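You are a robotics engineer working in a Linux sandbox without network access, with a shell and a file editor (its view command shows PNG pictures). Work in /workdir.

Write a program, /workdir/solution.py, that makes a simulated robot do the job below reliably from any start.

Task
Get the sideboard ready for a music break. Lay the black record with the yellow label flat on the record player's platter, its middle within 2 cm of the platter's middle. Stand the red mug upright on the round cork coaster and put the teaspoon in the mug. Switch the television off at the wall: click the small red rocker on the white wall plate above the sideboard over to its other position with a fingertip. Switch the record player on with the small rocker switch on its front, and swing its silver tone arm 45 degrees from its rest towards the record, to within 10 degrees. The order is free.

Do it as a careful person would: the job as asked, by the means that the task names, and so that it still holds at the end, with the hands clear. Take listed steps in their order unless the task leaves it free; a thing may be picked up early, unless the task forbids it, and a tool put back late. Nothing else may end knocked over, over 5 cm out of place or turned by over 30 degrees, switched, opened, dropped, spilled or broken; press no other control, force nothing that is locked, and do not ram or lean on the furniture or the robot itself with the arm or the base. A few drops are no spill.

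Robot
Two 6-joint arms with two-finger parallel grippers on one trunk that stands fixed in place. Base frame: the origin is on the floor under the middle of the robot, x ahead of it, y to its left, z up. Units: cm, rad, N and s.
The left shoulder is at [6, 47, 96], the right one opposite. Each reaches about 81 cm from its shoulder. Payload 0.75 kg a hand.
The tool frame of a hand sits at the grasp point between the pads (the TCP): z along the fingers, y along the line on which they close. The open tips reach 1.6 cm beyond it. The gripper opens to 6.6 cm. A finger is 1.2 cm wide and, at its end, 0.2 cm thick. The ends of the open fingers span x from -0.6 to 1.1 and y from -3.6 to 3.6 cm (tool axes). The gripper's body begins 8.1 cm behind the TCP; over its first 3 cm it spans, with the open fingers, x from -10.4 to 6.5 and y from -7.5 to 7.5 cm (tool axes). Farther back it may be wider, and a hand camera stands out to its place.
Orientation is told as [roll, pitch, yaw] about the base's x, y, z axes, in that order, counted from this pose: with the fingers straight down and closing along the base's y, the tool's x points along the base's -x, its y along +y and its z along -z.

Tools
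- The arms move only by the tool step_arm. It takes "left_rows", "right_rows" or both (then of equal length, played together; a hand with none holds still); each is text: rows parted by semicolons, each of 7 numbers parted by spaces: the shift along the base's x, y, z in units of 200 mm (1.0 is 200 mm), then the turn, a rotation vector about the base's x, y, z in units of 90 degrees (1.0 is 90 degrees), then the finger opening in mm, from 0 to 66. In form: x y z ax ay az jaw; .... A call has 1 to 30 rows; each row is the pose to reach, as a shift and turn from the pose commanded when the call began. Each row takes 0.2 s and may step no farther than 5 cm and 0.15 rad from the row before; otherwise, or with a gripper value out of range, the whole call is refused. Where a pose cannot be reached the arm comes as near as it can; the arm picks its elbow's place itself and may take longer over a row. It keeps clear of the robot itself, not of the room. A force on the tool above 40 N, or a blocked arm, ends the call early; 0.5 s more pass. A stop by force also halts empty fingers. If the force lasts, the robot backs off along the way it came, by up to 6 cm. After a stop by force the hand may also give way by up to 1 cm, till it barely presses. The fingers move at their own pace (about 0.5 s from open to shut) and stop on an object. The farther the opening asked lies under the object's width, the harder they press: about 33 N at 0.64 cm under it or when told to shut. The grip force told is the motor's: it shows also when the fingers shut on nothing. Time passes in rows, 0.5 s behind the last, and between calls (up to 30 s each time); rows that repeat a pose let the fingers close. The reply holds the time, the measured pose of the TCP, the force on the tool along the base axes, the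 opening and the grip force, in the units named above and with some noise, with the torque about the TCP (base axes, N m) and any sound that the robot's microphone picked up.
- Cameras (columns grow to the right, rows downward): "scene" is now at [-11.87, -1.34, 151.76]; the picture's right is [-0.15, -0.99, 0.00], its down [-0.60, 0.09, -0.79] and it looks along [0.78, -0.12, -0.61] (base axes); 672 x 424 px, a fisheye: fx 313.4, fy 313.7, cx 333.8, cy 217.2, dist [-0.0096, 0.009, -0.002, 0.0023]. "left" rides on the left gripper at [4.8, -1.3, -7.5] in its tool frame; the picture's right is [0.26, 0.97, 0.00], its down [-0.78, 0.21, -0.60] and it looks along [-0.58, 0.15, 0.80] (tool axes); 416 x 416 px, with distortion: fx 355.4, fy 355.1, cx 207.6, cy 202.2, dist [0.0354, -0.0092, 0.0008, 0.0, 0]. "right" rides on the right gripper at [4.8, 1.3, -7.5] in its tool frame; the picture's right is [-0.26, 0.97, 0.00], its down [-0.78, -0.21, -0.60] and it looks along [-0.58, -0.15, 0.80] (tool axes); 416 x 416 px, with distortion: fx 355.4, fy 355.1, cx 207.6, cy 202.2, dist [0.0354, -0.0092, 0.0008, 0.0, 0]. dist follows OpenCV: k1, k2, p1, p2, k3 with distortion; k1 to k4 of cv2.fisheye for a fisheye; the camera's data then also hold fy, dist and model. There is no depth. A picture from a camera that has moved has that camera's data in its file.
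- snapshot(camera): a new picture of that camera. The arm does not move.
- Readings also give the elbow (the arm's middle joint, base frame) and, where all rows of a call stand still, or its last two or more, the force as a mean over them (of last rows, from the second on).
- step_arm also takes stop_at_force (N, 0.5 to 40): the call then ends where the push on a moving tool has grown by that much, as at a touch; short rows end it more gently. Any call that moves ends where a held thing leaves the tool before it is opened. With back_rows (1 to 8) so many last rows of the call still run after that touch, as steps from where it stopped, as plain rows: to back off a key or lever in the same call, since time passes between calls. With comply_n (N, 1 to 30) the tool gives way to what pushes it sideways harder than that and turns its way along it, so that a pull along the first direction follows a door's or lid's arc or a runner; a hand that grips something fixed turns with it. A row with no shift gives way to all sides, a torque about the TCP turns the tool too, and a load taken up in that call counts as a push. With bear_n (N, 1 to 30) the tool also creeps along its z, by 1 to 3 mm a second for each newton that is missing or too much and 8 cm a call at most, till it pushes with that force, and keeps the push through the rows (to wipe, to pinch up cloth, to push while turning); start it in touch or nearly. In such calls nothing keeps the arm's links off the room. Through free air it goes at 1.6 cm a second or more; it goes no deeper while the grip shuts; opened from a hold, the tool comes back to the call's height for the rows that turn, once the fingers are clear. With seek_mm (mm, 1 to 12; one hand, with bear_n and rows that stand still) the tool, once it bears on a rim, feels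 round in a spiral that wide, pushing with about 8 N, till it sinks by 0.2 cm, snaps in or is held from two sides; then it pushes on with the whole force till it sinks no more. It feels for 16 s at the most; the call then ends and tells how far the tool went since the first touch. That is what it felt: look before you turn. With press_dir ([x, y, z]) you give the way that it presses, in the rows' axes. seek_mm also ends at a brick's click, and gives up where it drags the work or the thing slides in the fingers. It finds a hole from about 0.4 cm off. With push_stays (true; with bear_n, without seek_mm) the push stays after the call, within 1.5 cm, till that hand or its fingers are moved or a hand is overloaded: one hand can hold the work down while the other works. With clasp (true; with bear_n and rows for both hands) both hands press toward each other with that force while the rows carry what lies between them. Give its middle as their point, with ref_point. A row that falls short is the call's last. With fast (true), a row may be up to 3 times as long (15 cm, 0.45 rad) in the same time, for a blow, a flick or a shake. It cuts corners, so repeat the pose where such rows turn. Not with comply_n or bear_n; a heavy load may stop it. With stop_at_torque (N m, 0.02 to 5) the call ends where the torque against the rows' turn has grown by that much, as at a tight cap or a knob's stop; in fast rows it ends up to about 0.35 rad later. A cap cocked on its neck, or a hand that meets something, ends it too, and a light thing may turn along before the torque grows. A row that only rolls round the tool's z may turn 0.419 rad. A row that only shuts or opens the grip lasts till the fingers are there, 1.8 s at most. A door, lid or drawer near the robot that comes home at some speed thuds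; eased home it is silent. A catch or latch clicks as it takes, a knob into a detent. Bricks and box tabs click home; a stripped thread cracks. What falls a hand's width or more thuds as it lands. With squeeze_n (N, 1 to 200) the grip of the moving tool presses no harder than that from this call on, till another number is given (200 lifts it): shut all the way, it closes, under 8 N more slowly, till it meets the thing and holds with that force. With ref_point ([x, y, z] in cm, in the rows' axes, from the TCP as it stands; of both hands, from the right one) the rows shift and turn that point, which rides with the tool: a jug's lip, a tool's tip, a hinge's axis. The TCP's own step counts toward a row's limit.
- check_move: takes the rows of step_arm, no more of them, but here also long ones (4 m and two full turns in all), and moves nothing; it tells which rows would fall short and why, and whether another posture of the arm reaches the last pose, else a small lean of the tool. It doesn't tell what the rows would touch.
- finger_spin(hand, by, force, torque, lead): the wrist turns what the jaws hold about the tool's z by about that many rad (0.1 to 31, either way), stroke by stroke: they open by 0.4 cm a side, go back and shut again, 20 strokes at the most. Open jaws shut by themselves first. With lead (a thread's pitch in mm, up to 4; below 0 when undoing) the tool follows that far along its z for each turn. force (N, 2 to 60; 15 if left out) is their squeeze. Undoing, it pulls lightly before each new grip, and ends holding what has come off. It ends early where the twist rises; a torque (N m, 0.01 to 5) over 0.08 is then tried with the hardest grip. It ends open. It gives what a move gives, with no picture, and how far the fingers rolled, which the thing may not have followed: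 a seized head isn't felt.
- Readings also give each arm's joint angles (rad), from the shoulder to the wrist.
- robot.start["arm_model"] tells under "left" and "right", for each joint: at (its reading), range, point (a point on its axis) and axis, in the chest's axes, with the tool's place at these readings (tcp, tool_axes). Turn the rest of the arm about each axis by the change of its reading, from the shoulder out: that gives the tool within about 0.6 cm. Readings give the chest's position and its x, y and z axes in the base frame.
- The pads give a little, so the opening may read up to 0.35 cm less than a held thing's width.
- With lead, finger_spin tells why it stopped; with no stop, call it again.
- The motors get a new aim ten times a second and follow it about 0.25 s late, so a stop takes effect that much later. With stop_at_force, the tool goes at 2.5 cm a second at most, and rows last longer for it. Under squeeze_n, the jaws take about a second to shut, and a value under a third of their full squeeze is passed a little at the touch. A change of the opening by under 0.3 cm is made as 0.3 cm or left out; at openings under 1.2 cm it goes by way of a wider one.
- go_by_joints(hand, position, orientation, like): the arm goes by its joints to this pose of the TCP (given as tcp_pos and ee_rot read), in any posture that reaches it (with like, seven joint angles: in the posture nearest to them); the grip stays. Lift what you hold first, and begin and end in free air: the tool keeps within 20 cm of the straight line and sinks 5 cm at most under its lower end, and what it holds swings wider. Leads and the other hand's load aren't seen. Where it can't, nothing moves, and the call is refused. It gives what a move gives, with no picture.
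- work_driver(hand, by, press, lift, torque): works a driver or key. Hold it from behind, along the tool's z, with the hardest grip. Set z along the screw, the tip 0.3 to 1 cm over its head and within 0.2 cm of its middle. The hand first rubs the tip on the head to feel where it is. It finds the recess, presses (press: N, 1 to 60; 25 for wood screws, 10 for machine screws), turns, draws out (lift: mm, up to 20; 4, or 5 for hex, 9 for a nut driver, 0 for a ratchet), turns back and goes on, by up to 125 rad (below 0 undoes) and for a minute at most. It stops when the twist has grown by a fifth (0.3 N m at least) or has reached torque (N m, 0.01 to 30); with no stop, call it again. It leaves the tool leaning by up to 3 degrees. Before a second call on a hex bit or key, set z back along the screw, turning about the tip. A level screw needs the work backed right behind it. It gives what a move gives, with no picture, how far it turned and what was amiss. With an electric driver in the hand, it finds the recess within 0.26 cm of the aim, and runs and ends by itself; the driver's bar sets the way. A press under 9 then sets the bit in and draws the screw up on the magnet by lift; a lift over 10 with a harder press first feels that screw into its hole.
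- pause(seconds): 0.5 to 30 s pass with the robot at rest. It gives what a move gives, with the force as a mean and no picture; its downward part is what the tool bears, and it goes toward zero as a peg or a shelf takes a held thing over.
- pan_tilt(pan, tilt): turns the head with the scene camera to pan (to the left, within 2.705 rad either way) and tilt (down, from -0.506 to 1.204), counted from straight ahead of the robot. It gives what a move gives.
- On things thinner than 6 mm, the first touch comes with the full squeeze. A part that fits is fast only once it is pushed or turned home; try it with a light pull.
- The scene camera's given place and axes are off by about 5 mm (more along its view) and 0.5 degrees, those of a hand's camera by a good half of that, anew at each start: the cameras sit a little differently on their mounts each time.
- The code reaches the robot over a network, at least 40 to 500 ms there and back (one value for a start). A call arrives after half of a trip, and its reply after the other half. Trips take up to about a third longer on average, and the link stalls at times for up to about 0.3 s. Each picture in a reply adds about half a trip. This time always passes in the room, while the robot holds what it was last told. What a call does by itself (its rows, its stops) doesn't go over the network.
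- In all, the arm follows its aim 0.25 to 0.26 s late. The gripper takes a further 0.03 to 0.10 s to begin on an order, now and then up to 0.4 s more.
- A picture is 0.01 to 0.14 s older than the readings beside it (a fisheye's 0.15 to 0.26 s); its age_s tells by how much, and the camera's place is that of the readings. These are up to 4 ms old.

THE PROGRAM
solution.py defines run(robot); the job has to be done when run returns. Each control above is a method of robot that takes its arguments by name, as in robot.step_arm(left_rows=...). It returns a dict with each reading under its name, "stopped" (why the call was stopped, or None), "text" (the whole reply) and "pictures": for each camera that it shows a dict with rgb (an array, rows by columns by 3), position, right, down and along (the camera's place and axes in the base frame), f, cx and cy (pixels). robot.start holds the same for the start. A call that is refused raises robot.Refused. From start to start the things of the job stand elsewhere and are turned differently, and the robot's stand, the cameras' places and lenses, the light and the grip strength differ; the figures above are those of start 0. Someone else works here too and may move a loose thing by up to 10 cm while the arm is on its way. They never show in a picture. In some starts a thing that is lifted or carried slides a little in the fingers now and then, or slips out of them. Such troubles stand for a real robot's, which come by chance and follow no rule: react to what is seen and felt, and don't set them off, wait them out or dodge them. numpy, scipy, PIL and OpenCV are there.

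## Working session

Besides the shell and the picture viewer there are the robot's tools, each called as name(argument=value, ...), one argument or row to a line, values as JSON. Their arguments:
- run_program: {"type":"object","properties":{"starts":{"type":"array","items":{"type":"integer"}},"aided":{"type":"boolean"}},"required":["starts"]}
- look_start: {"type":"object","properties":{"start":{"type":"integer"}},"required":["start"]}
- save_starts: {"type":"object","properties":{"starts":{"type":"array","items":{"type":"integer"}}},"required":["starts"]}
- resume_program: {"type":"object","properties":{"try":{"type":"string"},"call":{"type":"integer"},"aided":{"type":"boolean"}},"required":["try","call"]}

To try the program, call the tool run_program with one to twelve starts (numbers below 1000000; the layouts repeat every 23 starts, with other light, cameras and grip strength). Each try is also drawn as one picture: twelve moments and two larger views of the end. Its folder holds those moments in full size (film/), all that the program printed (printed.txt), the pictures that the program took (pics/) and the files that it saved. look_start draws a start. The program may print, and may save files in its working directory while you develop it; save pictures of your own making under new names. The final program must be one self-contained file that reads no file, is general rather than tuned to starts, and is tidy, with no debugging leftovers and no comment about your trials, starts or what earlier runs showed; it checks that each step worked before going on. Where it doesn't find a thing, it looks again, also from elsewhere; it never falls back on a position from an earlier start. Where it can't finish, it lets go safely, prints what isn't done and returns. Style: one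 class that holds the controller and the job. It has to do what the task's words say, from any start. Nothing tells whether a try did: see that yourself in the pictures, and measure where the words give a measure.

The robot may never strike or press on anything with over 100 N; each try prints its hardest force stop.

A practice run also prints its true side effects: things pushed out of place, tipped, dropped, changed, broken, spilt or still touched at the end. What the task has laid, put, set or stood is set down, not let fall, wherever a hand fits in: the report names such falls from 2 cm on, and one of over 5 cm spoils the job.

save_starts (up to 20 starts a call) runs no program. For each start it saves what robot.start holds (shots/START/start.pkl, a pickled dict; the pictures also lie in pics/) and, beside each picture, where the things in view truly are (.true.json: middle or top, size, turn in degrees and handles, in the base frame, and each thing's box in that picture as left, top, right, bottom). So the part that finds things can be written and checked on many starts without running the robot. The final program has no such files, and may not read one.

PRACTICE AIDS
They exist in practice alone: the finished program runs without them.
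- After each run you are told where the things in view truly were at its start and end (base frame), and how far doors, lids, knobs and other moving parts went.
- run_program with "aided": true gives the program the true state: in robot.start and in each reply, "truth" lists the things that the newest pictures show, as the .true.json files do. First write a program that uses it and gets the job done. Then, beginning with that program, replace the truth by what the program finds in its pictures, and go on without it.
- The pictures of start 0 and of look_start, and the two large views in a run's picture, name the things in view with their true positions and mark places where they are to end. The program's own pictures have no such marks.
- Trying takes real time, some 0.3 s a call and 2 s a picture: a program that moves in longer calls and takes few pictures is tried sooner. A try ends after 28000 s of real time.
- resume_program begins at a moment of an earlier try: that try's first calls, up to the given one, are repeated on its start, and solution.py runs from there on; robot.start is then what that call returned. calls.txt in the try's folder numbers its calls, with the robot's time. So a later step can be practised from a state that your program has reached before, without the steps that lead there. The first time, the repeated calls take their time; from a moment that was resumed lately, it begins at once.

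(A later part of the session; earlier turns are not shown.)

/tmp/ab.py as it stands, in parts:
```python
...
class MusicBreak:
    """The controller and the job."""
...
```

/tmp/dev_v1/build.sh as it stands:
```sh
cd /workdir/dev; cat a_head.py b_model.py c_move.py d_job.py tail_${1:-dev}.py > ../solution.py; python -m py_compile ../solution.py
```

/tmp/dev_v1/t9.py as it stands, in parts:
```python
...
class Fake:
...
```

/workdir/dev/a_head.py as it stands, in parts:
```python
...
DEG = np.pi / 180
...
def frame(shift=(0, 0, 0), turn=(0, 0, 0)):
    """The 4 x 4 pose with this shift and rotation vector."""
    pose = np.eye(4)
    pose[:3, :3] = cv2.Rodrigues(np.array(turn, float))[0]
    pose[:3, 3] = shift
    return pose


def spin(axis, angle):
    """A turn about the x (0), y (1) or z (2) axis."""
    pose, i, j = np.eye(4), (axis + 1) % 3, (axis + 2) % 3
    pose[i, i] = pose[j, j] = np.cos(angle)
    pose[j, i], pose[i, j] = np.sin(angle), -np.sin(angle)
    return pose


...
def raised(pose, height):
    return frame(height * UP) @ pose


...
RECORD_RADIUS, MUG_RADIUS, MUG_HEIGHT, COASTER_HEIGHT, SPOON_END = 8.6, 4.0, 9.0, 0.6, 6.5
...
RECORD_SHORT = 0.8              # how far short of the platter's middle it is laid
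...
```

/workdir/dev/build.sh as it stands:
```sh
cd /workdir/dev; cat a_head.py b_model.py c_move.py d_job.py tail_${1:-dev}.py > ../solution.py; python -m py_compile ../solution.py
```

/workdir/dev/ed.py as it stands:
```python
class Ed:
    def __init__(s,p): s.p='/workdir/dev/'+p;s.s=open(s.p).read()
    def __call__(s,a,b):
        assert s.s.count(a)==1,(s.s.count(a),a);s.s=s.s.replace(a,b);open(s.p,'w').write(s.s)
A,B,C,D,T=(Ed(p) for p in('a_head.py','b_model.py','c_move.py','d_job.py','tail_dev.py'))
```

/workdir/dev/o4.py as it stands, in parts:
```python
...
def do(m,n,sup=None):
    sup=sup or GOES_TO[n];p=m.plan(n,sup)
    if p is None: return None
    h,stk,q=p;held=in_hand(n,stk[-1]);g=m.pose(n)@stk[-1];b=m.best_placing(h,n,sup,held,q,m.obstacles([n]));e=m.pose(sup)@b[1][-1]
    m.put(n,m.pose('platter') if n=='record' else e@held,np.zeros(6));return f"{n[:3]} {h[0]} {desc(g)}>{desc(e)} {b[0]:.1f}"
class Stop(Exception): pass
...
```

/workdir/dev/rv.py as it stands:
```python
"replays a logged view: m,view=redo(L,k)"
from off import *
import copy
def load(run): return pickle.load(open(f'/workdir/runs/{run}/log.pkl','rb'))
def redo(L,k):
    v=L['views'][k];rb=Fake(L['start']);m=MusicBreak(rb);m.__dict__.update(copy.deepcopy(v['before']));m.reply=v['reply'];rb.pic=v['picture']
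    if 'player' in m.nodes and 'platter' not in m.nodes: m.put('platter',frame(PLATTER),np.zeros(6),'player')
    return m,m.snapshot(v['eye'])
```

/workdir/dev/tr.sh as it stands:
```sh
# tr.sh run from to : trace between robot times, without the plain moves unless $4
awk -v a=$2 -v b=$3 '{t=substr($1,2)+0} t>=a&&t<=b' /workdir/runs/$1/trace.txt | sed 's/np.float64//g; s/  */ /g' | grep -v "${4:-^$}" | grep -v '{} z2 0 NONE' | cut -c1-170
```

```bash
cd /workdir/dev; export OMP_NUM_THREADS=1 OPENBLAS_NUM_THREADS=1
cat > e3.py <<'E'
from ed import *
A('''RECORD_SHORT = 0.8              # how far short of the platter's middle it is laid
''','')
A('''    The record lands far side first, a little short of the platter's middle where the fingers
    have room, and then lies down flat between the giving fingers.
''','''    The record lands far side first and lies down flat between the giving fingers. It stays
    as far short of the platter's middle as the fingers' room and the arm's reach demand.
''')
A('''        for azimuth, pitch in itertools.product(np.arange(-60, 61, 5) * DEG, (26, 32, 38)):
            middle = -RECORD_SHORT * spin(2, 0.7 * azimuth)[:3, 0]
            rim = frame(middle) @ spin(2, azimuth) @ frame((-RECORD_RADIUS, 0, 0))
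            yield -0.03 * pitch, [raised(rim, height) @ spin(1, angle * DEG) @ from_rim
                                  for height, angle in ((8.5, 12), (5.5, 17), (0.9, pitch))]
''','''        for short, azimuth, pitch in itertools.product((0.6, 2.2, 3.8), np.arange(-45, 51, 5) * DEG, (26, 32, 38)):
            middle = -short * spin(2, 0.7 * azimuth)[:3, 0]
            rim = frame(middle) @ spin(2, azimuth) @ frame((-RECORD_RADIUS, 0, 0))
            yield -0.03 * pitch - 0.2 * short, [raised(rim, height) @ spin(1, angle * DEG) @ from_rim
                                                for height, angle in ((8.5, 12), (5.5, 17), (0.95, pitch))]
''')
E
python e3.py; sed -i 's/{b\[0\]:.1f}"/{b[0]:.1f}"+(" short %.1f"%np.linalg.norm((b[1][-1]@held)[:2,3]) if n=="record" else "")/' o4.py;  time python o4.py 0 1 2 6 7 15 17 20 21 22 | cut -c1-130
```

```text
0 | rec r az-30 t83>az35 t58 0.6 short 1.9 | mug r az-130 t34>az-0 t34 2.8 | spo r az-12 t0>az0 t72 2.1 | wall 12 (1.8, 'r', (0, 7
1 | rec r az-50 t78>az25 t58 0.8 short 1.9 | mug r az22 t10>az60 t10 2.9 | spo r az15 t12>az60 t60 3.0 | wall 11 (1.8, 'r', (-15, 
2 | rec l az-40 t78>az-10 t64 0.9 short 1.5 | None | spo r az113 t12>az-56 t60 3.0 | wall 3 (1.4, 'r', (15, 75, 180)) | tone 68 (2
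6 | rec r az-30 t83>az35 t58 0.2 short 3.5 | mug r az17 t10>az60 t10 3.0 | spo r az93 t12>az-15 t60 3.0 | wall 10 (1.2, 'r', (0, 7
7 | rec r az-30 t83>az35 t58 0.2 short 3.5 | mug r az61 t22>az60 t22 2.7 | spo r az129 t0>az-0 t72 2.2
15 | rec r az-30 t83>az35 t58 0.2 short 3.5 | mug r az44 t34>az60 t34 2.9 | spo r az-61 t12>az60 t60 3.0
17 | rec r az-30 t83>az40 t58 -0.1 short 5.1 | mug r az-57 t34>az30 t34 2.9 | spo r az-38 t12>az-0 t60 2.8 | wall 11 (1.9, 'r', (0
20 | rec r az-30 t83>az35 t58 0.2 short 3.5 | mug r az-1 t10>az-0 t10 3.0 | spo r az-128 t0>az15 t72 2.3
21 | rec r az-20 t83>az40 t58 -0.1 short 5.1 | mug r az88 t10>az75 t10 2.8 | spo r az-47 t24>az60 t48 3.2
22 | rec r az-20 t83>az40 t58 -0.1 short 5.1 | mug r az-22 t10>az60 t10 3.0 | spo r az161 t0>az60 t72 2.3
real	0m34.856s
user	1m4.164s
sys	0m0.584s
```

```bash
cd /workdir/dev; sh build.sh
```

```text
(no output)
```

run_program(
  starts=[0,1,17],
)

```text
start 0: the program ran to its end; ended at 362 s after 202 calls; force stops 1, the hardest at 48 N; side effects: none; picture: runs/010_start0/film.png
truly, at the start (base frame, cm): sea songs record middle [60.0, -31.0, 78.1], turned 90.0 degrees; record player platter top [52.4, 16.0, 76.4], turned 90.0 degrees; red mug middle [40.6, -42.8, 73.5], turned -25.0 degrees; cork coaster middle [65.4, -14.0, 69.3], turned 93.0 degrees; teaspoon middle [40.6, -33.0, 69.3], turned -102.0 degrees; television fused spur switch middle [75.4, -29.3, 96.8], turned to 12.0 degrees (shut -12.0, open 12.0); record player switch middle [38.9, 0.0, 72.4], turned to -12.0 degrees (shut -12.0, open 12.0); tone arm middle [50.9, 0.0, 77.7], turned to 0.0 degrees (shut 0.0, open 55.0); platter middle [52.4, 16.0, 75.8], turned to 0.0 degrees (shut 0.0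, open 360.0); record player middle [52.4, 12.0, 72.9], turned -90.0 degrees
truly, at the end (base frame, cm): sea songs record middle [52.8, 15.8, 76.5], turned -34.0 degrees; record player platter top [52.4, 16.0, 76.4], turned -92.0 degrees; red mug middle [64.8, -12.3, 74.1], turned 104.0 degrees; cork coaster middle [65.4, -14.0, 69.3], turned 93.0 degrees; teaspoon middle [67.2, -13.0, 76.2], turned 102.0 degrees; record player switch middle [39.0, 0.0, 72.4], turned to 10.9 degrees (shut -12.0, open 12.0); tone arm middle [53.9, 7.1, 77.7], turned to 45.3 degrees (shut 0.0, open 55.0); television button middle [70.9, -64.0, 110.5], slid to -0.0 (shut 0.0, open 0.2); volume dial middle [47.4, -59.0, 73.5], turned to 0.0 degrees (shut 0.0, open 240.0); tuning dial middle [47.4, -65.0, 73.5], turned to 0.0 degrees (shut 0.0, open 270.0); house blend capsule middle [40.0, -58.0, 70.3], turned 90.0 degrees; radio middle [54.4, -56.0, 85.5], turned -90.0 degrees
truly, parts that move: television fused spur switch turns from -12 (shut) to 12 (open) degrees: 12 at the start, -12 to 12 on the way, -12 at the end; record player switch turns from -12 (shut) to 12 (open) degrees: -12 at the start, -12 to 10.9 on the way, 10.9 at the end; tone arm turns from 0 (shut) to 55 (open) degrees: 0 at the start, 0 to 45.3 on the way, 45.3 at the end; platter turns from 0 (shut) to 360 (open) degrees: 0 at the start, -13932.9 to 4.9 on the way, -13932.9 at the end; volume dial turns from 0 (shut) to 240 (open) degrees: 0 at the start, 0 to 0 on the way, 0 at the end; tuning dial turns from 0 (shut) to 270 (open) degrees: 0 at the start, 0 to 0 on the way, 0 at the end; television button slides from 0 (shut) to 2 (open) mm: -0 at the start, -0 to -0 on the way, -0 at the end; left games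 cupboard door turns from 0 (shut) to 95 (open) degrees: 0 at the start, 0 to 0 on the way, 0 at the end
Trying again: cannot make out how the player rocker stands
Trying again: cannot make out how the player rocker stands

start 1: the program ran to its end; ended at 240 s after 150 calls; force stops 1, the hardest at 40 N; side effects: none; picture: runs/010_start1/film.png
truly, at the start (base frame, cm): sea songs record middle [65.0, -36.0, 78.1], turned 90.0 degrees; record player platter top [57.4, 11.0, 76.4], turned 90.0 degrees; red mug middle [48.8, -35.6, 73.5], turned -68.0 degrees; cork coaster middle [61.9, -19.8, 69.3], turned 51.0 degrees; teaspoon middle [45.6, -20.9, 69.3], turned -75.0 degrees; record player switch middle [43.9, -5.0, 72.4], turned to -12.0 degrees (shut -12.0, open 12.0); tone arm middle [55.9, -5.0, 77.7], turned to 0.0 degrees (shut 0.0, open 55.0); platter middle [57.4, 11.0, 75.8], turned to 0.0 degrees (shut 0.0, open 360.0); record player middle [57.4, 7.0, 72.9], turned -90.0 degrees
truly, at the end (base frame, cm): sea songs record middle [56.7, 10.4, 76.5], turned -166.0 degrees; record player platter top [57.4, 11.0, 76.4], turned 132.0 degrees; red mug middle [63.4, -20.6, 74.1], turned -33.0 degrees; cork coaster middle [61.9, -19.8, 69.3], turned 51.0 degrees; teaspoon middle [63.4, -17.9, 76.3], turned 147.0 degrees; television fused spur switch middle [80.4, -34.3, 96.8], turned to -12.0 degrees (shut -12.0, open 12.0); tone arm middle [58.9, 2.1, 77.7], turned to 45.2 degrees (shut 0.0, open 55.0); house blend capsule middle [45.0, -63.0, 70.3], turned 90.0 degrees; volume dial middle [52.4, -64.0, 73.5], turned to 0.0 degrees (shut 0.0, open 240.0)
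truly, parts that move: record player switch turns from -12 (shut) to 12 (open) degrees: -12 at the start, -12 to 12 on the way, 11.7 at the end; tone arm turns from 0 (shut) to 55 (open) degrees: 0 at the start, 0 to 45.2 on the way, 45.2 at the end; platter turns from 0 (shut) to 360 (open) degrees: 0 at the start, -1516.7 to 2.9 on the way, -1516.7 at the end; volume dial turns from 0 (shut) to 240 (open) degrees: 0 at the start, 0 to 0 on the way, 0 at the end; tuning dial turns from 0 (shut) to 270 (open) degrees: 0 at the start, 0 to 0 on the way, 0 at the end; left games cupboard door turns from 0 (shut) to 95 (open) degrees: 0 at the start, 0 to 0 on the way, 0 at the end; right games cupboard door turns from 0 (shut) to 95 (open) degrees: 0 at the start, 0 to 0 on the way, 0 at the end; record drawer slides from 0 (shut) to 300 (open) mm: 0 at the start, 0 to 0 on the way, 0 at the end

start 17: the program ran to its end; ended at 437 s after 294 calls; force stops 1, the hardest at 52 N; side effects: none; picture: runs/010_start17/film.png
truly, at the start (base frame, cm): sea songs record middle [60.0, -26.0, 78.1], turned 90.0 degrees; record player platter top [52.4, 21.0, 76.4], turned 90.0 degrees; red mug middle [39.8, -32.9, 73.5], turned -42.0 degrees; cork coaster middle [65.1, -12.8, 69.3], turned -151.0 degrees; teaspoon middle [46.5, -16.3, 69.3], turned -128.0 degrees; record player switch middle [38.9, 5.0, 72.4], turned to -12.0 degrees (shut -12.0, open 12.0); tone arm middle [50.9, 5.0, 77.7], turned to 0.0 degrees (shut 0.0, open 55.0); platter middle [52.4, 21.0, 75.8], turned to 0.0 degrees (shut 0.0, open 360.0); record player middle [52.4, 17.0, 72.9], turned -90.0 degrees
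truly, at the end (base frame, cm): sea songs record middle [52.7, 20.8, 76.5], turned -87.0 degrees; record player platter top [52.4, 21.0, 76.4], turned -156.0 degrees; red mug middle [64.3, -14.4, 74.1], turned -108.0 degrees; cork coaster middle [65.1, -12.8, 69.3], turned -151.0 degrees; teaspoon middle [66.9, -12.8, 76.2], turned 86.0 degrees; record player switch middle [38.9, 5.0, 72.4], turned to 10.5 degrees (shut -12.0, open 12.0); tone arm middle [53.9, 12.1, 77.7], turned to 45.6 degrees (shut 0.0, open 55.0); television button middle [70.9, -59.0, 110.5], slid to -0.0 (shut 0.0, open 0.2); tuning dial middle [47.4, -60.0, 73.5], turned to 0.0 degrees (shut 0.0, open 270.0); volume dial middle [47.4, -54.0, 73.5], turned to 0.0 degrees (shut 0.0, open 240.0); house blend capsule middle [40.0, -53.0, 70.3], turned 90.0 degrees; radio middle [54.4, -51.0, 85.5], turned -90.0 degrees
truly, parts that move: record player switch turns from -12 (shut) to 12 (open) degrees: -12 at the start, -12 to 10.5 on the way, 10.5 at the end; tone arm turns from 0 (shut) to 55 (open) degrees: 0 at the start, 0 to 45.6 on the way, 45.6 at the end; platter turns from 0 (shut) to 360 (open) degrees: 0 at the start, -2840.7 to 3.8 on the way, -2840.7 at the end; television button slides from 0 (shut) to 2 (open) mm: -0 at the start, -0 to -0 on the way, -0 at the end; tuning dial turns from 0 (shut) to 270 (open) degrees: 0 at the start, 0 to 0 on the way, 0 at the end; volume dial turns from 0 (shut) to 240 (open) degrees: 0 at the start, 0 to 0 on the way, 0 at the end; television fused spur switch turns from -12 (shut) to 12 (open) degrees: 12 at the start, -12 to 12 on the way, -12 at the end; left games cupboard door turns from 0 (shut) to 95 (open) degrees: 0 at the start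, 0 to 0 on the way, 0 at the end
Trying again: the right arm finds no clear way
Trying again: the right arm finds no clear way
Trying again: the right arm finds no clear way
Trying again: the right arm finds no clear way
```

```bash
cd /workdir/dev; grep -h -i "force\b\|stopped\|!!" ../runs/010_start*/trace.txt | sed 's/  */ /g' | cut -c1-200 | head -30; echo; n=$(grep -n "press_rocker" ../runs/010_start0/trace.txt | head -1 | cut -d: -f1); tail -n +$n ../runs/010_start0/trace.txt | grep -v "match\|{} z2" | sed 's/np.float64//g; s/  */ /g' | cut -c1-150 | head -90
```

```text
[224] t: 223.7 / left_tcp_pos: [30.64, 54.63, 111.32] / left_ee_rot: [-0.008, -0.457, 0.307] / left_ft_force: [0.8, 0.0, -1.2] / left_mean force: [0.29, 0.24, 0.33] / left_ft_torque: [0.04, 0.01, 0.0]
[224] 91 step r [ 74.57 -29.46 98.24] jaw 0.07 F [5.4, 2.2, 4.0] stopped in row 6 (right hand): the force on the tool passed its limit at 48 N (the readings are from after the stop); the commanded pos
[287] t: 287.0 / left_tcp_pos: [38.01, -0.19, 72.32] / left_ee_rot: [0.614, 0.049, -1.346] / left_ft_force: [-16.9, 18.2, 8.7] / left_mean force: [-17.87, 25.18, 9.27] / left_ft_torque: [-0.21, -0.16,
[312] t: 312.4 / left_tcp_pos: [30.66, 54.61, 111.1] / left_ee_rot: [0.0, -0.438, 0.3] / left_ft_force: [5.3, 0.9, 0.9] / left_mean force: [4.42, 0.61, 0.58] / left_ft_torque: [0.04, -0.11, -0.01] / l
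[338] t: 338.2 / left_tcp_pos: [30.57, 54.6, 111.16] / left_ee_rot: [0.0, -0.44, 0.3] / left_ft_force: [2.1, 0.3, 0.0] / left_mean force: [2.11, 0.23, 0.14] / left_ft_torque: [0.02, -0.03, 0.05] / lef
[346] !! RuntimeError('cannot make out how the player rocker stands')
[350] !! RuntimeError('cannot make out how the player rocker stands')
[177] t: 176.9 / left_tcp_pos: [30.45, 54.74, 111.19] / left_ee_rot: [0.003, -0.442, 0.302] / left_ft_force: [0.2, -0.8, 0.0] / left_mean force: [0.6, 0.27, 0.15] / left_ft_torque: [0.0, 0.01, 0.01] /
[177] 77 step r [ 79.12 -33.11 98.54] jaw 0.0 F [1.7, 3.1, 1.1] stopped in row 7 (right hand): the force on the tool passed its limit at 40 N (the readings are from after the stop); the commanded pose
[230] t: 230.1 / left_tcp_pos: [30.62, 54.74, 111.0] / left_ee_rot: [0.004, -0.436, 0.304] / left_ft_force: [5.1, 2.0, 1.7] / left_mean force: [5.42, 1.43, 1.11] / left_ft_torque: [0.0, -0.15, -0.01] 
[158] !! RuntimeError('the right arm finds no clear way')
[200] !! RuntimeError('the right arm finds no clear way')
[247] !! RuntimeError('the right arm finds no clear way')
[288] !! RuntimeError('the right arm finds no clear way')
[363] t: 362.8 / left_tcp_pos: [30.48, 54.7, 111.22] / left_ee_rot: [0.009, -0.445, 0.299] / left_ft_force: [-0.1, -0.6, -0.7] / left_mean force: [0.11, -0.17, -0.12] / left_ft_torque: [0.0, -0.02, 0.
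[363] 162 step r [ 74.63 -24.38 98.11] jaw 0.16 F [-6.5, 2.2, 4.0] stopped in row 5 (right hand): the force on the tool passed its limit at 52 N (the readings are from after the stop); the commanded p
[420] t: 419.7 / left_tcp_pos: [30.74, 54.61, 111.0] / left_ee_rot: [0.002, -0.434, 0.299] / left_ft_force: [5.9, 3.3, 3.8] / left_mean force: [6.51, 2.89, 2.9] / left_ft_torque: [-0.03, -0.02, -0.04]

[206] >> press_rocker wall rocker -1.0
[212] 84 go_b r [ 70.41 -29.51 100.86] jaw 6.59 F [21.1, 7.9, -4.5] 
[212] view 37 right {'wall rocker': 1.0} z2 1 ok
[214] 85 step r [ 70.36 -29.66 100.84] jaw 0.0 F [11.7, 4.5, -6.1] 
[216] 86 step r [ 72.38 -29.53 98.02] jaw 0.0 F [-18.3, -3.8, 3.6] 
[216] glide err [ 0.04 0. -0.19] rot 0.4
[217] 87 step r [ 72.13 -29.69 98.49] jaw 0.0 F [20.7, 6.9, -6.0] 
[217] glide err [-0.21 -0.16 0.28] rot 0.4
[218] 88 step r [ 72.41 -29.65 97.94] jaw 0.0 F [-17.9, -5.9, 3.7] 
[218] glide err [ 0.07 -0.12 -0.27] rot 0.5
[220] 89 step r [ 72.32 -29.33 98.3 ] jaw 0.0 F [18.9, 6.4, -7.1] 
[220] glide err [-0.02 0.2 0.09] rot 0.3
[222] 90 step r [ 74.2 -29.45 98.27] jaw 0.0 F [-19.7, -5.2, 3.0] 
[222] glide err [0.06 0.08 0.06] rot 0.3
[224] t: 223.7 / left_tcp_pos: [30.64, 54.63, 111.32] / left_ee_rot: [-0.008, -0.457, 0.307] / left_ft_force: [0.8, 0.0, -1.2] / left_mean force: [0.2
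[224] 91 step r [ 74.57 -29.46 98.24] jaw 0.07 F [5.4, 2.2, 4.0] stopped in row 6 (right hand): the force on the tool passed its limit at 48 N (the re
[226] 92 step r [ 70.51 -29.39 102.96] jaw 0.0 F [18.9, 5.4, -5.1] 
[226] glide err [0.09 0.14 2.23] rot 2.1
[227] 93 step r [ 70.46 -29.41 102.93] jaw 6.55 F [19.5, 6.6, -5.8] 
[227] >> rocker_lean wall rocker
[229] 94 go_b r [ 66.98 -28.8 92.72] jaw 6.55 F [1.0, 2.6, 3.8] 
[231] 95 go_b r [ 67.72 -36.49 97.07] jaw 6.55 F [4.5, 1.1, 5.5] 
[231] view 38 right {'wall rocker': 1.0} z2 1 ok
[231] << rocker_lean 0.2105756605603956
[231] >> tone_arm_angle
[234] 96 go_b r [ 58.35 -42. 102.98] jaw 6.55 F [14.6, 0.1, -6.1] 
[237] 97 go_b r [ 30.66 -57.99 111.93] jaw 6.55 F [2.2, -0.2, -9.0] 
[240] 98 go_b l [44.2 9.3 99.12] jaw 6.59 F [-15.3, 14.7, -5.5] 
[240] view 39 left {'player': 0.95, 'record': 0.74} z2 6 ok
[240] turn 39 white -0.5 0.40
[240] << tone_arm_angle 0.008726646259971648
[240] >> swing_tone_arm 0.008726646259971648
[243] 99 go_b l [45.56 0.87 86.18] jaw 6.59 F [-15.9, 19.3, -0.3] 
[243] view 40 left {'player': 1.0} z2 0 ok
[244] 100 step l [45.8 0.48 86.04] jaw 3.0 F [-6.3, 9.8, 1.4] 
[246] 101 step l [46.61 -0.04 82.49] jaw 3.0 F [-11.1, 13.2, 3.6] 
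[246] glide err [ 0.15 -0.11 0.12] rot 0.6
[247] 102 step l [46.48 0.16 82.32] jaw 3.0 F [-14.9, 17.1, 0.7] 
[247] glide err [ 0.03 0.09 -0.05] rot 0.4
[248] 103 step l [46.26 0.07 80.38] jaw 3.0 F [-6.1, 8.9, 7.4] 
[248] glide err [-0.2 0. 0.01] rot 0.3
[251] 104 step l [46.21 -0.09 80.34] jaw 0.74 F [3.5, -4.0, 10.6] 
[255] 105 step l [50.86 10.84 80.27] jaw 0.7 F [-16.0, 12.3, -5.3] 
[255] glide err [-0.14 -0.05 -0.1 ] rot 0.5
[256] 106 step l [51.13 10.71 80.64] jaw 2.63 F [-12.8, 10.2, -2.2] 
[259] 107 step l [50.92 11.41 88.87] jaw 2.63 F [-2.5, 0.3, -8.7] 
[259] glide err [0.34 0.13 0.34] rot 0.8
[260] 108 step l [50.92 11.45 88.94] jaw 6.59 F [0.2, 1.3, -8.3] 
[260] >> tone_arm_angle
[262] 109 go_b l [39.55 11.22 95.67] jaw 6.59 F [11.3, -13.8, 1.8] 
[262] view 41 left {'player': 0.85, 'wall rocker': 1.0, 'record': 0.82} z2 4 ok
[262] turn 41 white -45.5 0.43
[262] << tone_arm_angle 0.7941248096574199
[262] >> rocker_lean player rocker
[265] 110 go_b l [ 31.58 54.75 111.73] jaw 6.59 F [10.2, 2.2, 6.9] 
[269] 111 go_b r [36.14 -7.74 79.59] jaw 6.55 F [1.5, -1.3, 6.1] 
[269] view 42 right {'record': 0.25} z2 0 NONE
[269] view 42 right {'player rocker': 0.9} z2 2 ok
[269] << rocker_lean 0.22599229874544796
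[269] >> press_rocker player rocker 1.0
[274] 112 go_b r [ 30.79 -57.99 111.9 ] jaw 6.55 F [3.2, 0.2, -7.8] 
[276] 113 go_b l [ 49.19 32.8 100.35] jaw 6.59 F [-13.2, 7.5, -3.8] 
[278] 114 go_b l [35.29 -0.47 76.16] jaw 6.59 F [-6.4, 18.1, 5.3] 
[278] view 43 left {'player rocker': 1.0} z2 4 ok
[280] 115 step l [35.78 -0.56 75.69] jaw 0.0 F [-3.1, 11.9, 5.1] 
[281] 116 step l [36.6 -0.05 72.63] jaw 0.0 F [-6.3, 17.1, 6.7] 
[281] glide err [ 0.12 0.05 -0.02] rot 0.4
[283] 117 step l [38.14 -0.09 72.54] jaw 0.0 F [-8.9, 21.1, 7.2] 
[283] glide err [-0.14 0.01 -0.12] rot 0.3
[287] t: 287.0 / left_tcp_pos: [38.01, -0.19, 72.32] / left_ee_rot: [0.614, 0.049, -1.346] / left_ft_force: [-16.9, 18.2, 8.7] / left_mean force: [-17
[287] 118 step l [38.74 -0.62 72.2 ] jaw 0.0 F [-16.9, 18.2, 8.7] 
[290] 119 step l [36.92 -0.3 77.43] jaw 0.0 F [8.4, -19.6, -9.6] 
[290] glide err [1.55 0.1 1.14] rot 1.8
[292] 120 step l [36.9 -0.25 77.44] jaw 6.59 F [3.6, -9.4, -0.7] 
[292] >> rocker_lean player rocker
[293] 121 go_b l [36.88 -0.35 83.56] jaw 6.59 F [2.4, -2.6, -7.4] 
[295] 122 go_b l [ 48.54 33.48 102.95] jaw 6.59 F [15.1, -7.7, 1.9] 
[297] 123 go_b l [ 31.75 54.67 111.41] jaw 6.59 F [9.7, 1.7, 6.9] 
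[300] 124 go_b r [35.12 -5.17 81.24] jaw 6.55 F [-7.7, -13.2, 4.4] 
[300] view 44 right {'record': 0.6} z2 2 ok
[300] view 44 right {'player rocker': 0.83} z2 3 ok
[300] << rocker_lean -0.10185149633830554
[300] >> press_rocker player rocker 1.0
[303] 125 go_b r [35.29 0.07 76.16] jaw 6.55 F [-6.5, -19.8, 5.3] 
[303] view 45 right {'player rocker': 0.79, 'record': 0.62} z2 7 ok
[305] 126 step r [35.22 0.24 76.15] jaw 0.0 F [-5.4, -13.4, 4.6] 
[306] 127 step r [36.48 -0.25 72.72] jaw 0.0 F [-8.5, -18.9, 7.1] 
[306] glide err [-0.01 0.01 -0.04] rot 0.4
[309] 128 step r [38.22 -0.27 72.69] jaw 0.0 F [-9.0, -18.2, 7.0] 
[309] glide err [-0.06 0. -0.06] rot 0.1
```

```bash
cd /workdir/dev; export OMP_NUM_THREADS=1 OPENBLAS_NUM_THREADS=1
cat > k5.py <<'E'
from rv import *
first=True
for run in sys.argv[1:]:
    L=load(run);m=MusicBreak(Fake(L['start']));prev=None
    for i,(call,k,r) in enumerate(L['log']):
        if 'bear_n' in k:
            h='left' if 'left_rows' in k else 'right'
            extra=[l for l in r['text'].split('\n') if not l.startswith(('left_','right_','t:','chest','head'))]
            print(run[4:],h[0],'dt %.1f'%(r['t']-prev['t']),'moved',np.array(r[h+'_tcp_pos'])-prev[h+'_tcp_pos'],'F0',prev[h+'_ft_force'],'F',r[h+'_ft_force'],r.get(h+'_mean force'),(extra if first else str(r['stopped'])[:40]));first=False
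        prev=r
E
python k5.py 010_start0 010_start1 010_start17; grep -h "<< rocker_lean\|>> press" ../runs/010_start*/trace.txt | awk '{printf "%s %s %s; ", $1, substr($3,1,5), ($4+0!=0? int($4*57.3):$4)}'
```

```text
start0 r dt 1.8 moved [ 0.36 -0.02 -0.05] F0 [-19.7, -5.2, 3.0] F [5.4, 2.2, 4.0] [-24.48, -6.19, 3.66] ["right joints allow a turn about the tool's z of: [4.189, -1.92]", 'stops so far: 1, the hardest at 48 N', 'stopped in row 6 (right hand): the force on the tool passed its limit at 48 N (the readings are from after the stop); the commanded pose is now the measured one']
start0 l dt 3.8 moved [ 0.59 -0.51 -0.35] F0 [-8.9, 21.1, 7.2] F [-16.9, 18.2, 8.7] [-17.87, 25.18, 9.27] None
start0 r dt 3.8 moved [ 0.4   0.6  -0.29] F0 [-9.0, -18.2, 7.0] F [-21.0, -23.5, 10.4] [-18.63, -24.38, 9.66] None
start0 r dt 3.8 moved [ 0.31  0.55 -0.51] F0 [-7.8, -13.8, 7.3] F [-20.1, -19.5, 9.2] [-17.17, -17.86, 8.98] None
start1 r dt 2.0 moved [ 0.66 -0.04  0.21] F0 [-26.1, -7.7, 2.5] F [1.7, 3.1, 1.1] [-27.49, -8.82, 3.03] stopped in row 7 (right hand): the force
start1 r dt 3.7 moved [ 1.14  0.39 -0.75] F0 [-9.3, -16.6, 7.4] F [-22.7, -20.0, 9.7] [-18.14, -18.69, 8.42] None
start17 r dt 1.6 moved [0.77 0.17 0.1 ] F0 [-18.5, -8.3, 3.6] F [-6.5, 2.2, 4.0] [-22.18, -8.38, 3.53] stopped in row 5 (right hand): the force
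start17 r dt 3.7 moved [ 0.66  0.41 -0.49] F0 [-7.0, -19.2, 6.4] F [-19.1, -25.7, 9.0] [-17.25, -24.88, 9.49] None
[206] rocke -12; [206] press wall; [231] rocke 12; [269] rocke 12; [269] press player; [300] rocke -5; [300] press player; [320] rocke -5; [320] press player; [356] rocke -8; [161] rocke -11; [161] press wall; [183] rocke 12; [217] rocke 14; [217] press player; [235] rocke -9; [348] rocke -11; [348] press wall; [371] rocke 11; [403] rocke 13; [403] press player; [432] rocke -7; 
```

```bash
cd /workdir/dev; sh tr.sh 010_start17 128 166 'match' | head -50; sh tr.sh 010_start17 296 345 'match\|glide\|step' | head -40
```

```text
[129] 54 step r [ 62.45 -11.79 86.09] jaw 6.6 F [3.6, 0.7, 1.3] 
[129] >> stand_mug
[129] >> inspect mug
[131] 55 go_b r [ 59.9 -14.97 97.02] jaw 6.6 F [-1.8, -1.8, -8.3] 
[131] view 25 right {'mug': 0.82} z2 1 ok
[131] find 25 mug True score 0.24 [ 65.74 -12.79 69.6 ] 0
[131] turn 25 red 250.0 0.24
[131] view 25 right {'coaster': 0.0} z2 0 NONE
[131] view 25 right {'coaster': 0.0} z2 0 NONE
[131] view 25 right {'coaster': 0.0} z2 0 NONE
[131] find 25 coaster False score 0.18
[131] << stand_mug True
[131] >> put_spoon_in
[131] >> inspect mug
[134] 56 go_b r [ 59.69 -15.52 96.96] jaw 6.6 F [19.1, 14.5, -0.4] 
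[134] view 26 right {'mug': 0.81} z2 1 ok
[134] find 26 mug True score 0.37 [ 65.74 -12.73 69.6 ] 0
[134] turn 26 red 250.0 0.24
[134] turn 26 metal 207.0 0.12
[134] >> inspect spoon
[136] 57 go_b r [ 47.23 -16.96 90.22] jaw 6.6 F [13.0, 10.8, -2.9] 
[136] view 27 right {'spoon': 0.79} z2 2 ok
[136] find 27 spoon True score 0.95 [ 47.29 -16.26 69. ] -39
[136] >> pick spoon right
[142] 58 go_b r [ 43.08 -12.95 75.39] jaw 6.6 F [-9.5, -12.9, 4.3] 
[142] view 28 right {'spoon': 0.75} z2 1 ok
[144] 59 step r [ 43.02 -12.79 75.62] jaw 3.2 F [-11.4, -13.5, 3.7] 
[146] 60 step r [ 43.9 -13.81 72.1 ] jaw 3.2 F [3.0, 4.6, 4.7] 
[146] glide err [ 0.05 -0.03 0.03] rot 0.3
[147] 61 step r [ 43.9 -13.8 70.86] jaw 3.08 F [-18.1, -17.3, 15.0] 
[147] glide err [ 0.06 -0.02 0.29] rot 0.1
[148] 62 step r [ 44.06 -13.68 70.88] jaw 1.08 F [-7.2, -4.6, 11.5] 
[150] 63 step r [ 43.82 -13.81 74.78] jaw 1.08 F [13.3, 12.7, -9.7] 
[150] glide err [-0.02 -0.03 -0.29] rot 0.3
[150] >> holds right
[150] view 29 right {'spoon': 0.95} z2 1 ok
[150] << holds True
[150] >> set_down spoon mug right
[152] 64 go_b r [ 40.08 -16.96 86.74] jaw 1.08 F [11.9, 12.1, -4.6] 
[154] 65 go_b r [ 39.99 -16.97 92.65] jaw 1.08 F [-0.4, -1.7, -9.3] 
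[156] 66 go_b r [ 39.95 -16.91 98.6 ] jaw 1.08 F [-0.3, -0.3, -8.3] 
[158] 67 go_b r [ 39.87 -16.89 104.58] jaw 1.08 F [-0.5, -1.3, -8.1] 
[158] !! RuntimeError('the right arm finds no clear way')
[158] >> holds right
[158] view 30 right {'spoon': 0.87} z2 0 ok
[158] << holds True
[160] 68 go_b r [ 43.81 -13.83 75.01] jaw 1.08 F [2.3, 4.3, 4.1] 
[162] 69 step r [ 43.97 -13.72 70.81] jaw 1.08 F [-13.0, -12.0, 10.3] 
[162] glide err [0.12 0.06 0.24] rot 0.2
[164] 70 step r [ 44. -13.78 70.83] jaw 2.58 F [-3.0, -3.1, 0.2] 
[298] >> put_spoon_in
[298] >> inspect mug
[300] 136 go_b r [ 59.59 -13.99 97.15] jaw 6.58 F [-0.7, -0.3, -6.5] 
[300] view 49 right {'mug': 0.79} z2 2 ok
[300] find 49 mug True score 0.34 [ 65.82 -12.87 69.6 ] 0
[300] turn 49 red 250.0 0.28
[300] turn 49 metal 249.0 0.16
[300] >> inspect spoon
[300] >> search spoon
[302] 137 pan_ r [ 59.82 -13.98 97.51] jaw 6.58 F [-2.1, 0.6, -6.9] 
[305] 138 go_b r [ 30.63 -57.24 111.19] jaw 6.58 F [9.5, -3.5, 7.4] 
[305] view 50 scene {'player': 0.97, 'player rocker': 1.0, 'wall rocker': 1.0, 'record': 0.73} z2 0 ok
[305] find 50 spoon True score 0.71 [ 47. -16.5 69. ] -38
[309] 139 go_b r [ 44.92 -22.46 89.13] jaw 6.58 F [-13.5, -5.8, 1.4] 
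[309] view 51 right {'spoon': 0.75} z2 2 ok
[309] find 51 spoon True score 0.98 [ 47.02 -16.63 69. ] -39
[309] >> pick spoon right
[314] 140 go_b r [ 42.93 -13.26 75.43] jaw 6.58 F [-10.9, -13.3, 5.4] 
[314] view 52 right {'spoon': 0.95} z2 2 ok
[322] >> holds right
[322] view 53 right {'spoon': 0.95} z2 0 ok
[322] << holds True
[322] >> set_down spoon mug right
[325] 147 go_b r [ 57.74 -12.32 97.56] jaw 1.08 F [-0.4, -1.8, -7.1] 
[327] 148 go_b r [ 67.45 -12.99 92.23] jaw 1.08 F [-19.6, -16.4, 1.9] 
[327] >> holds right
[327] view 54 right {'spoon': 0.24} z2 0 NONE
[327] view 55 scene {'player': 1.0, 'player rocker': 1.0, 'wall rocker': 1.0, 'record': 0.8} z2 0 ok
[327] << holds True
[327] view 56 scene {'player': 0.97, 'player rocker': 1.0, 'wall rocker': 1.0, 'record': 0.75} z2 0 ok
[340] >> put_spoon_in
[340] >> inspect mug
[344] 154 go_b r [ 59.88 -14.97 97.02] jaw 6.58 F [-1.3, -0.3, -8.0] 
[344] view 57 right {'mug': 0.76} z2 1 ok
[344] find 57 mug True score 0.27 [ 65.96 -12.94 69.6 ] 0
[344] turn 57 red 250.0 0.19
[344] turn 57 metal 108.0 0.72
[344] << put_spoon_in True
[344] >> rocker_lean wall rocker
```

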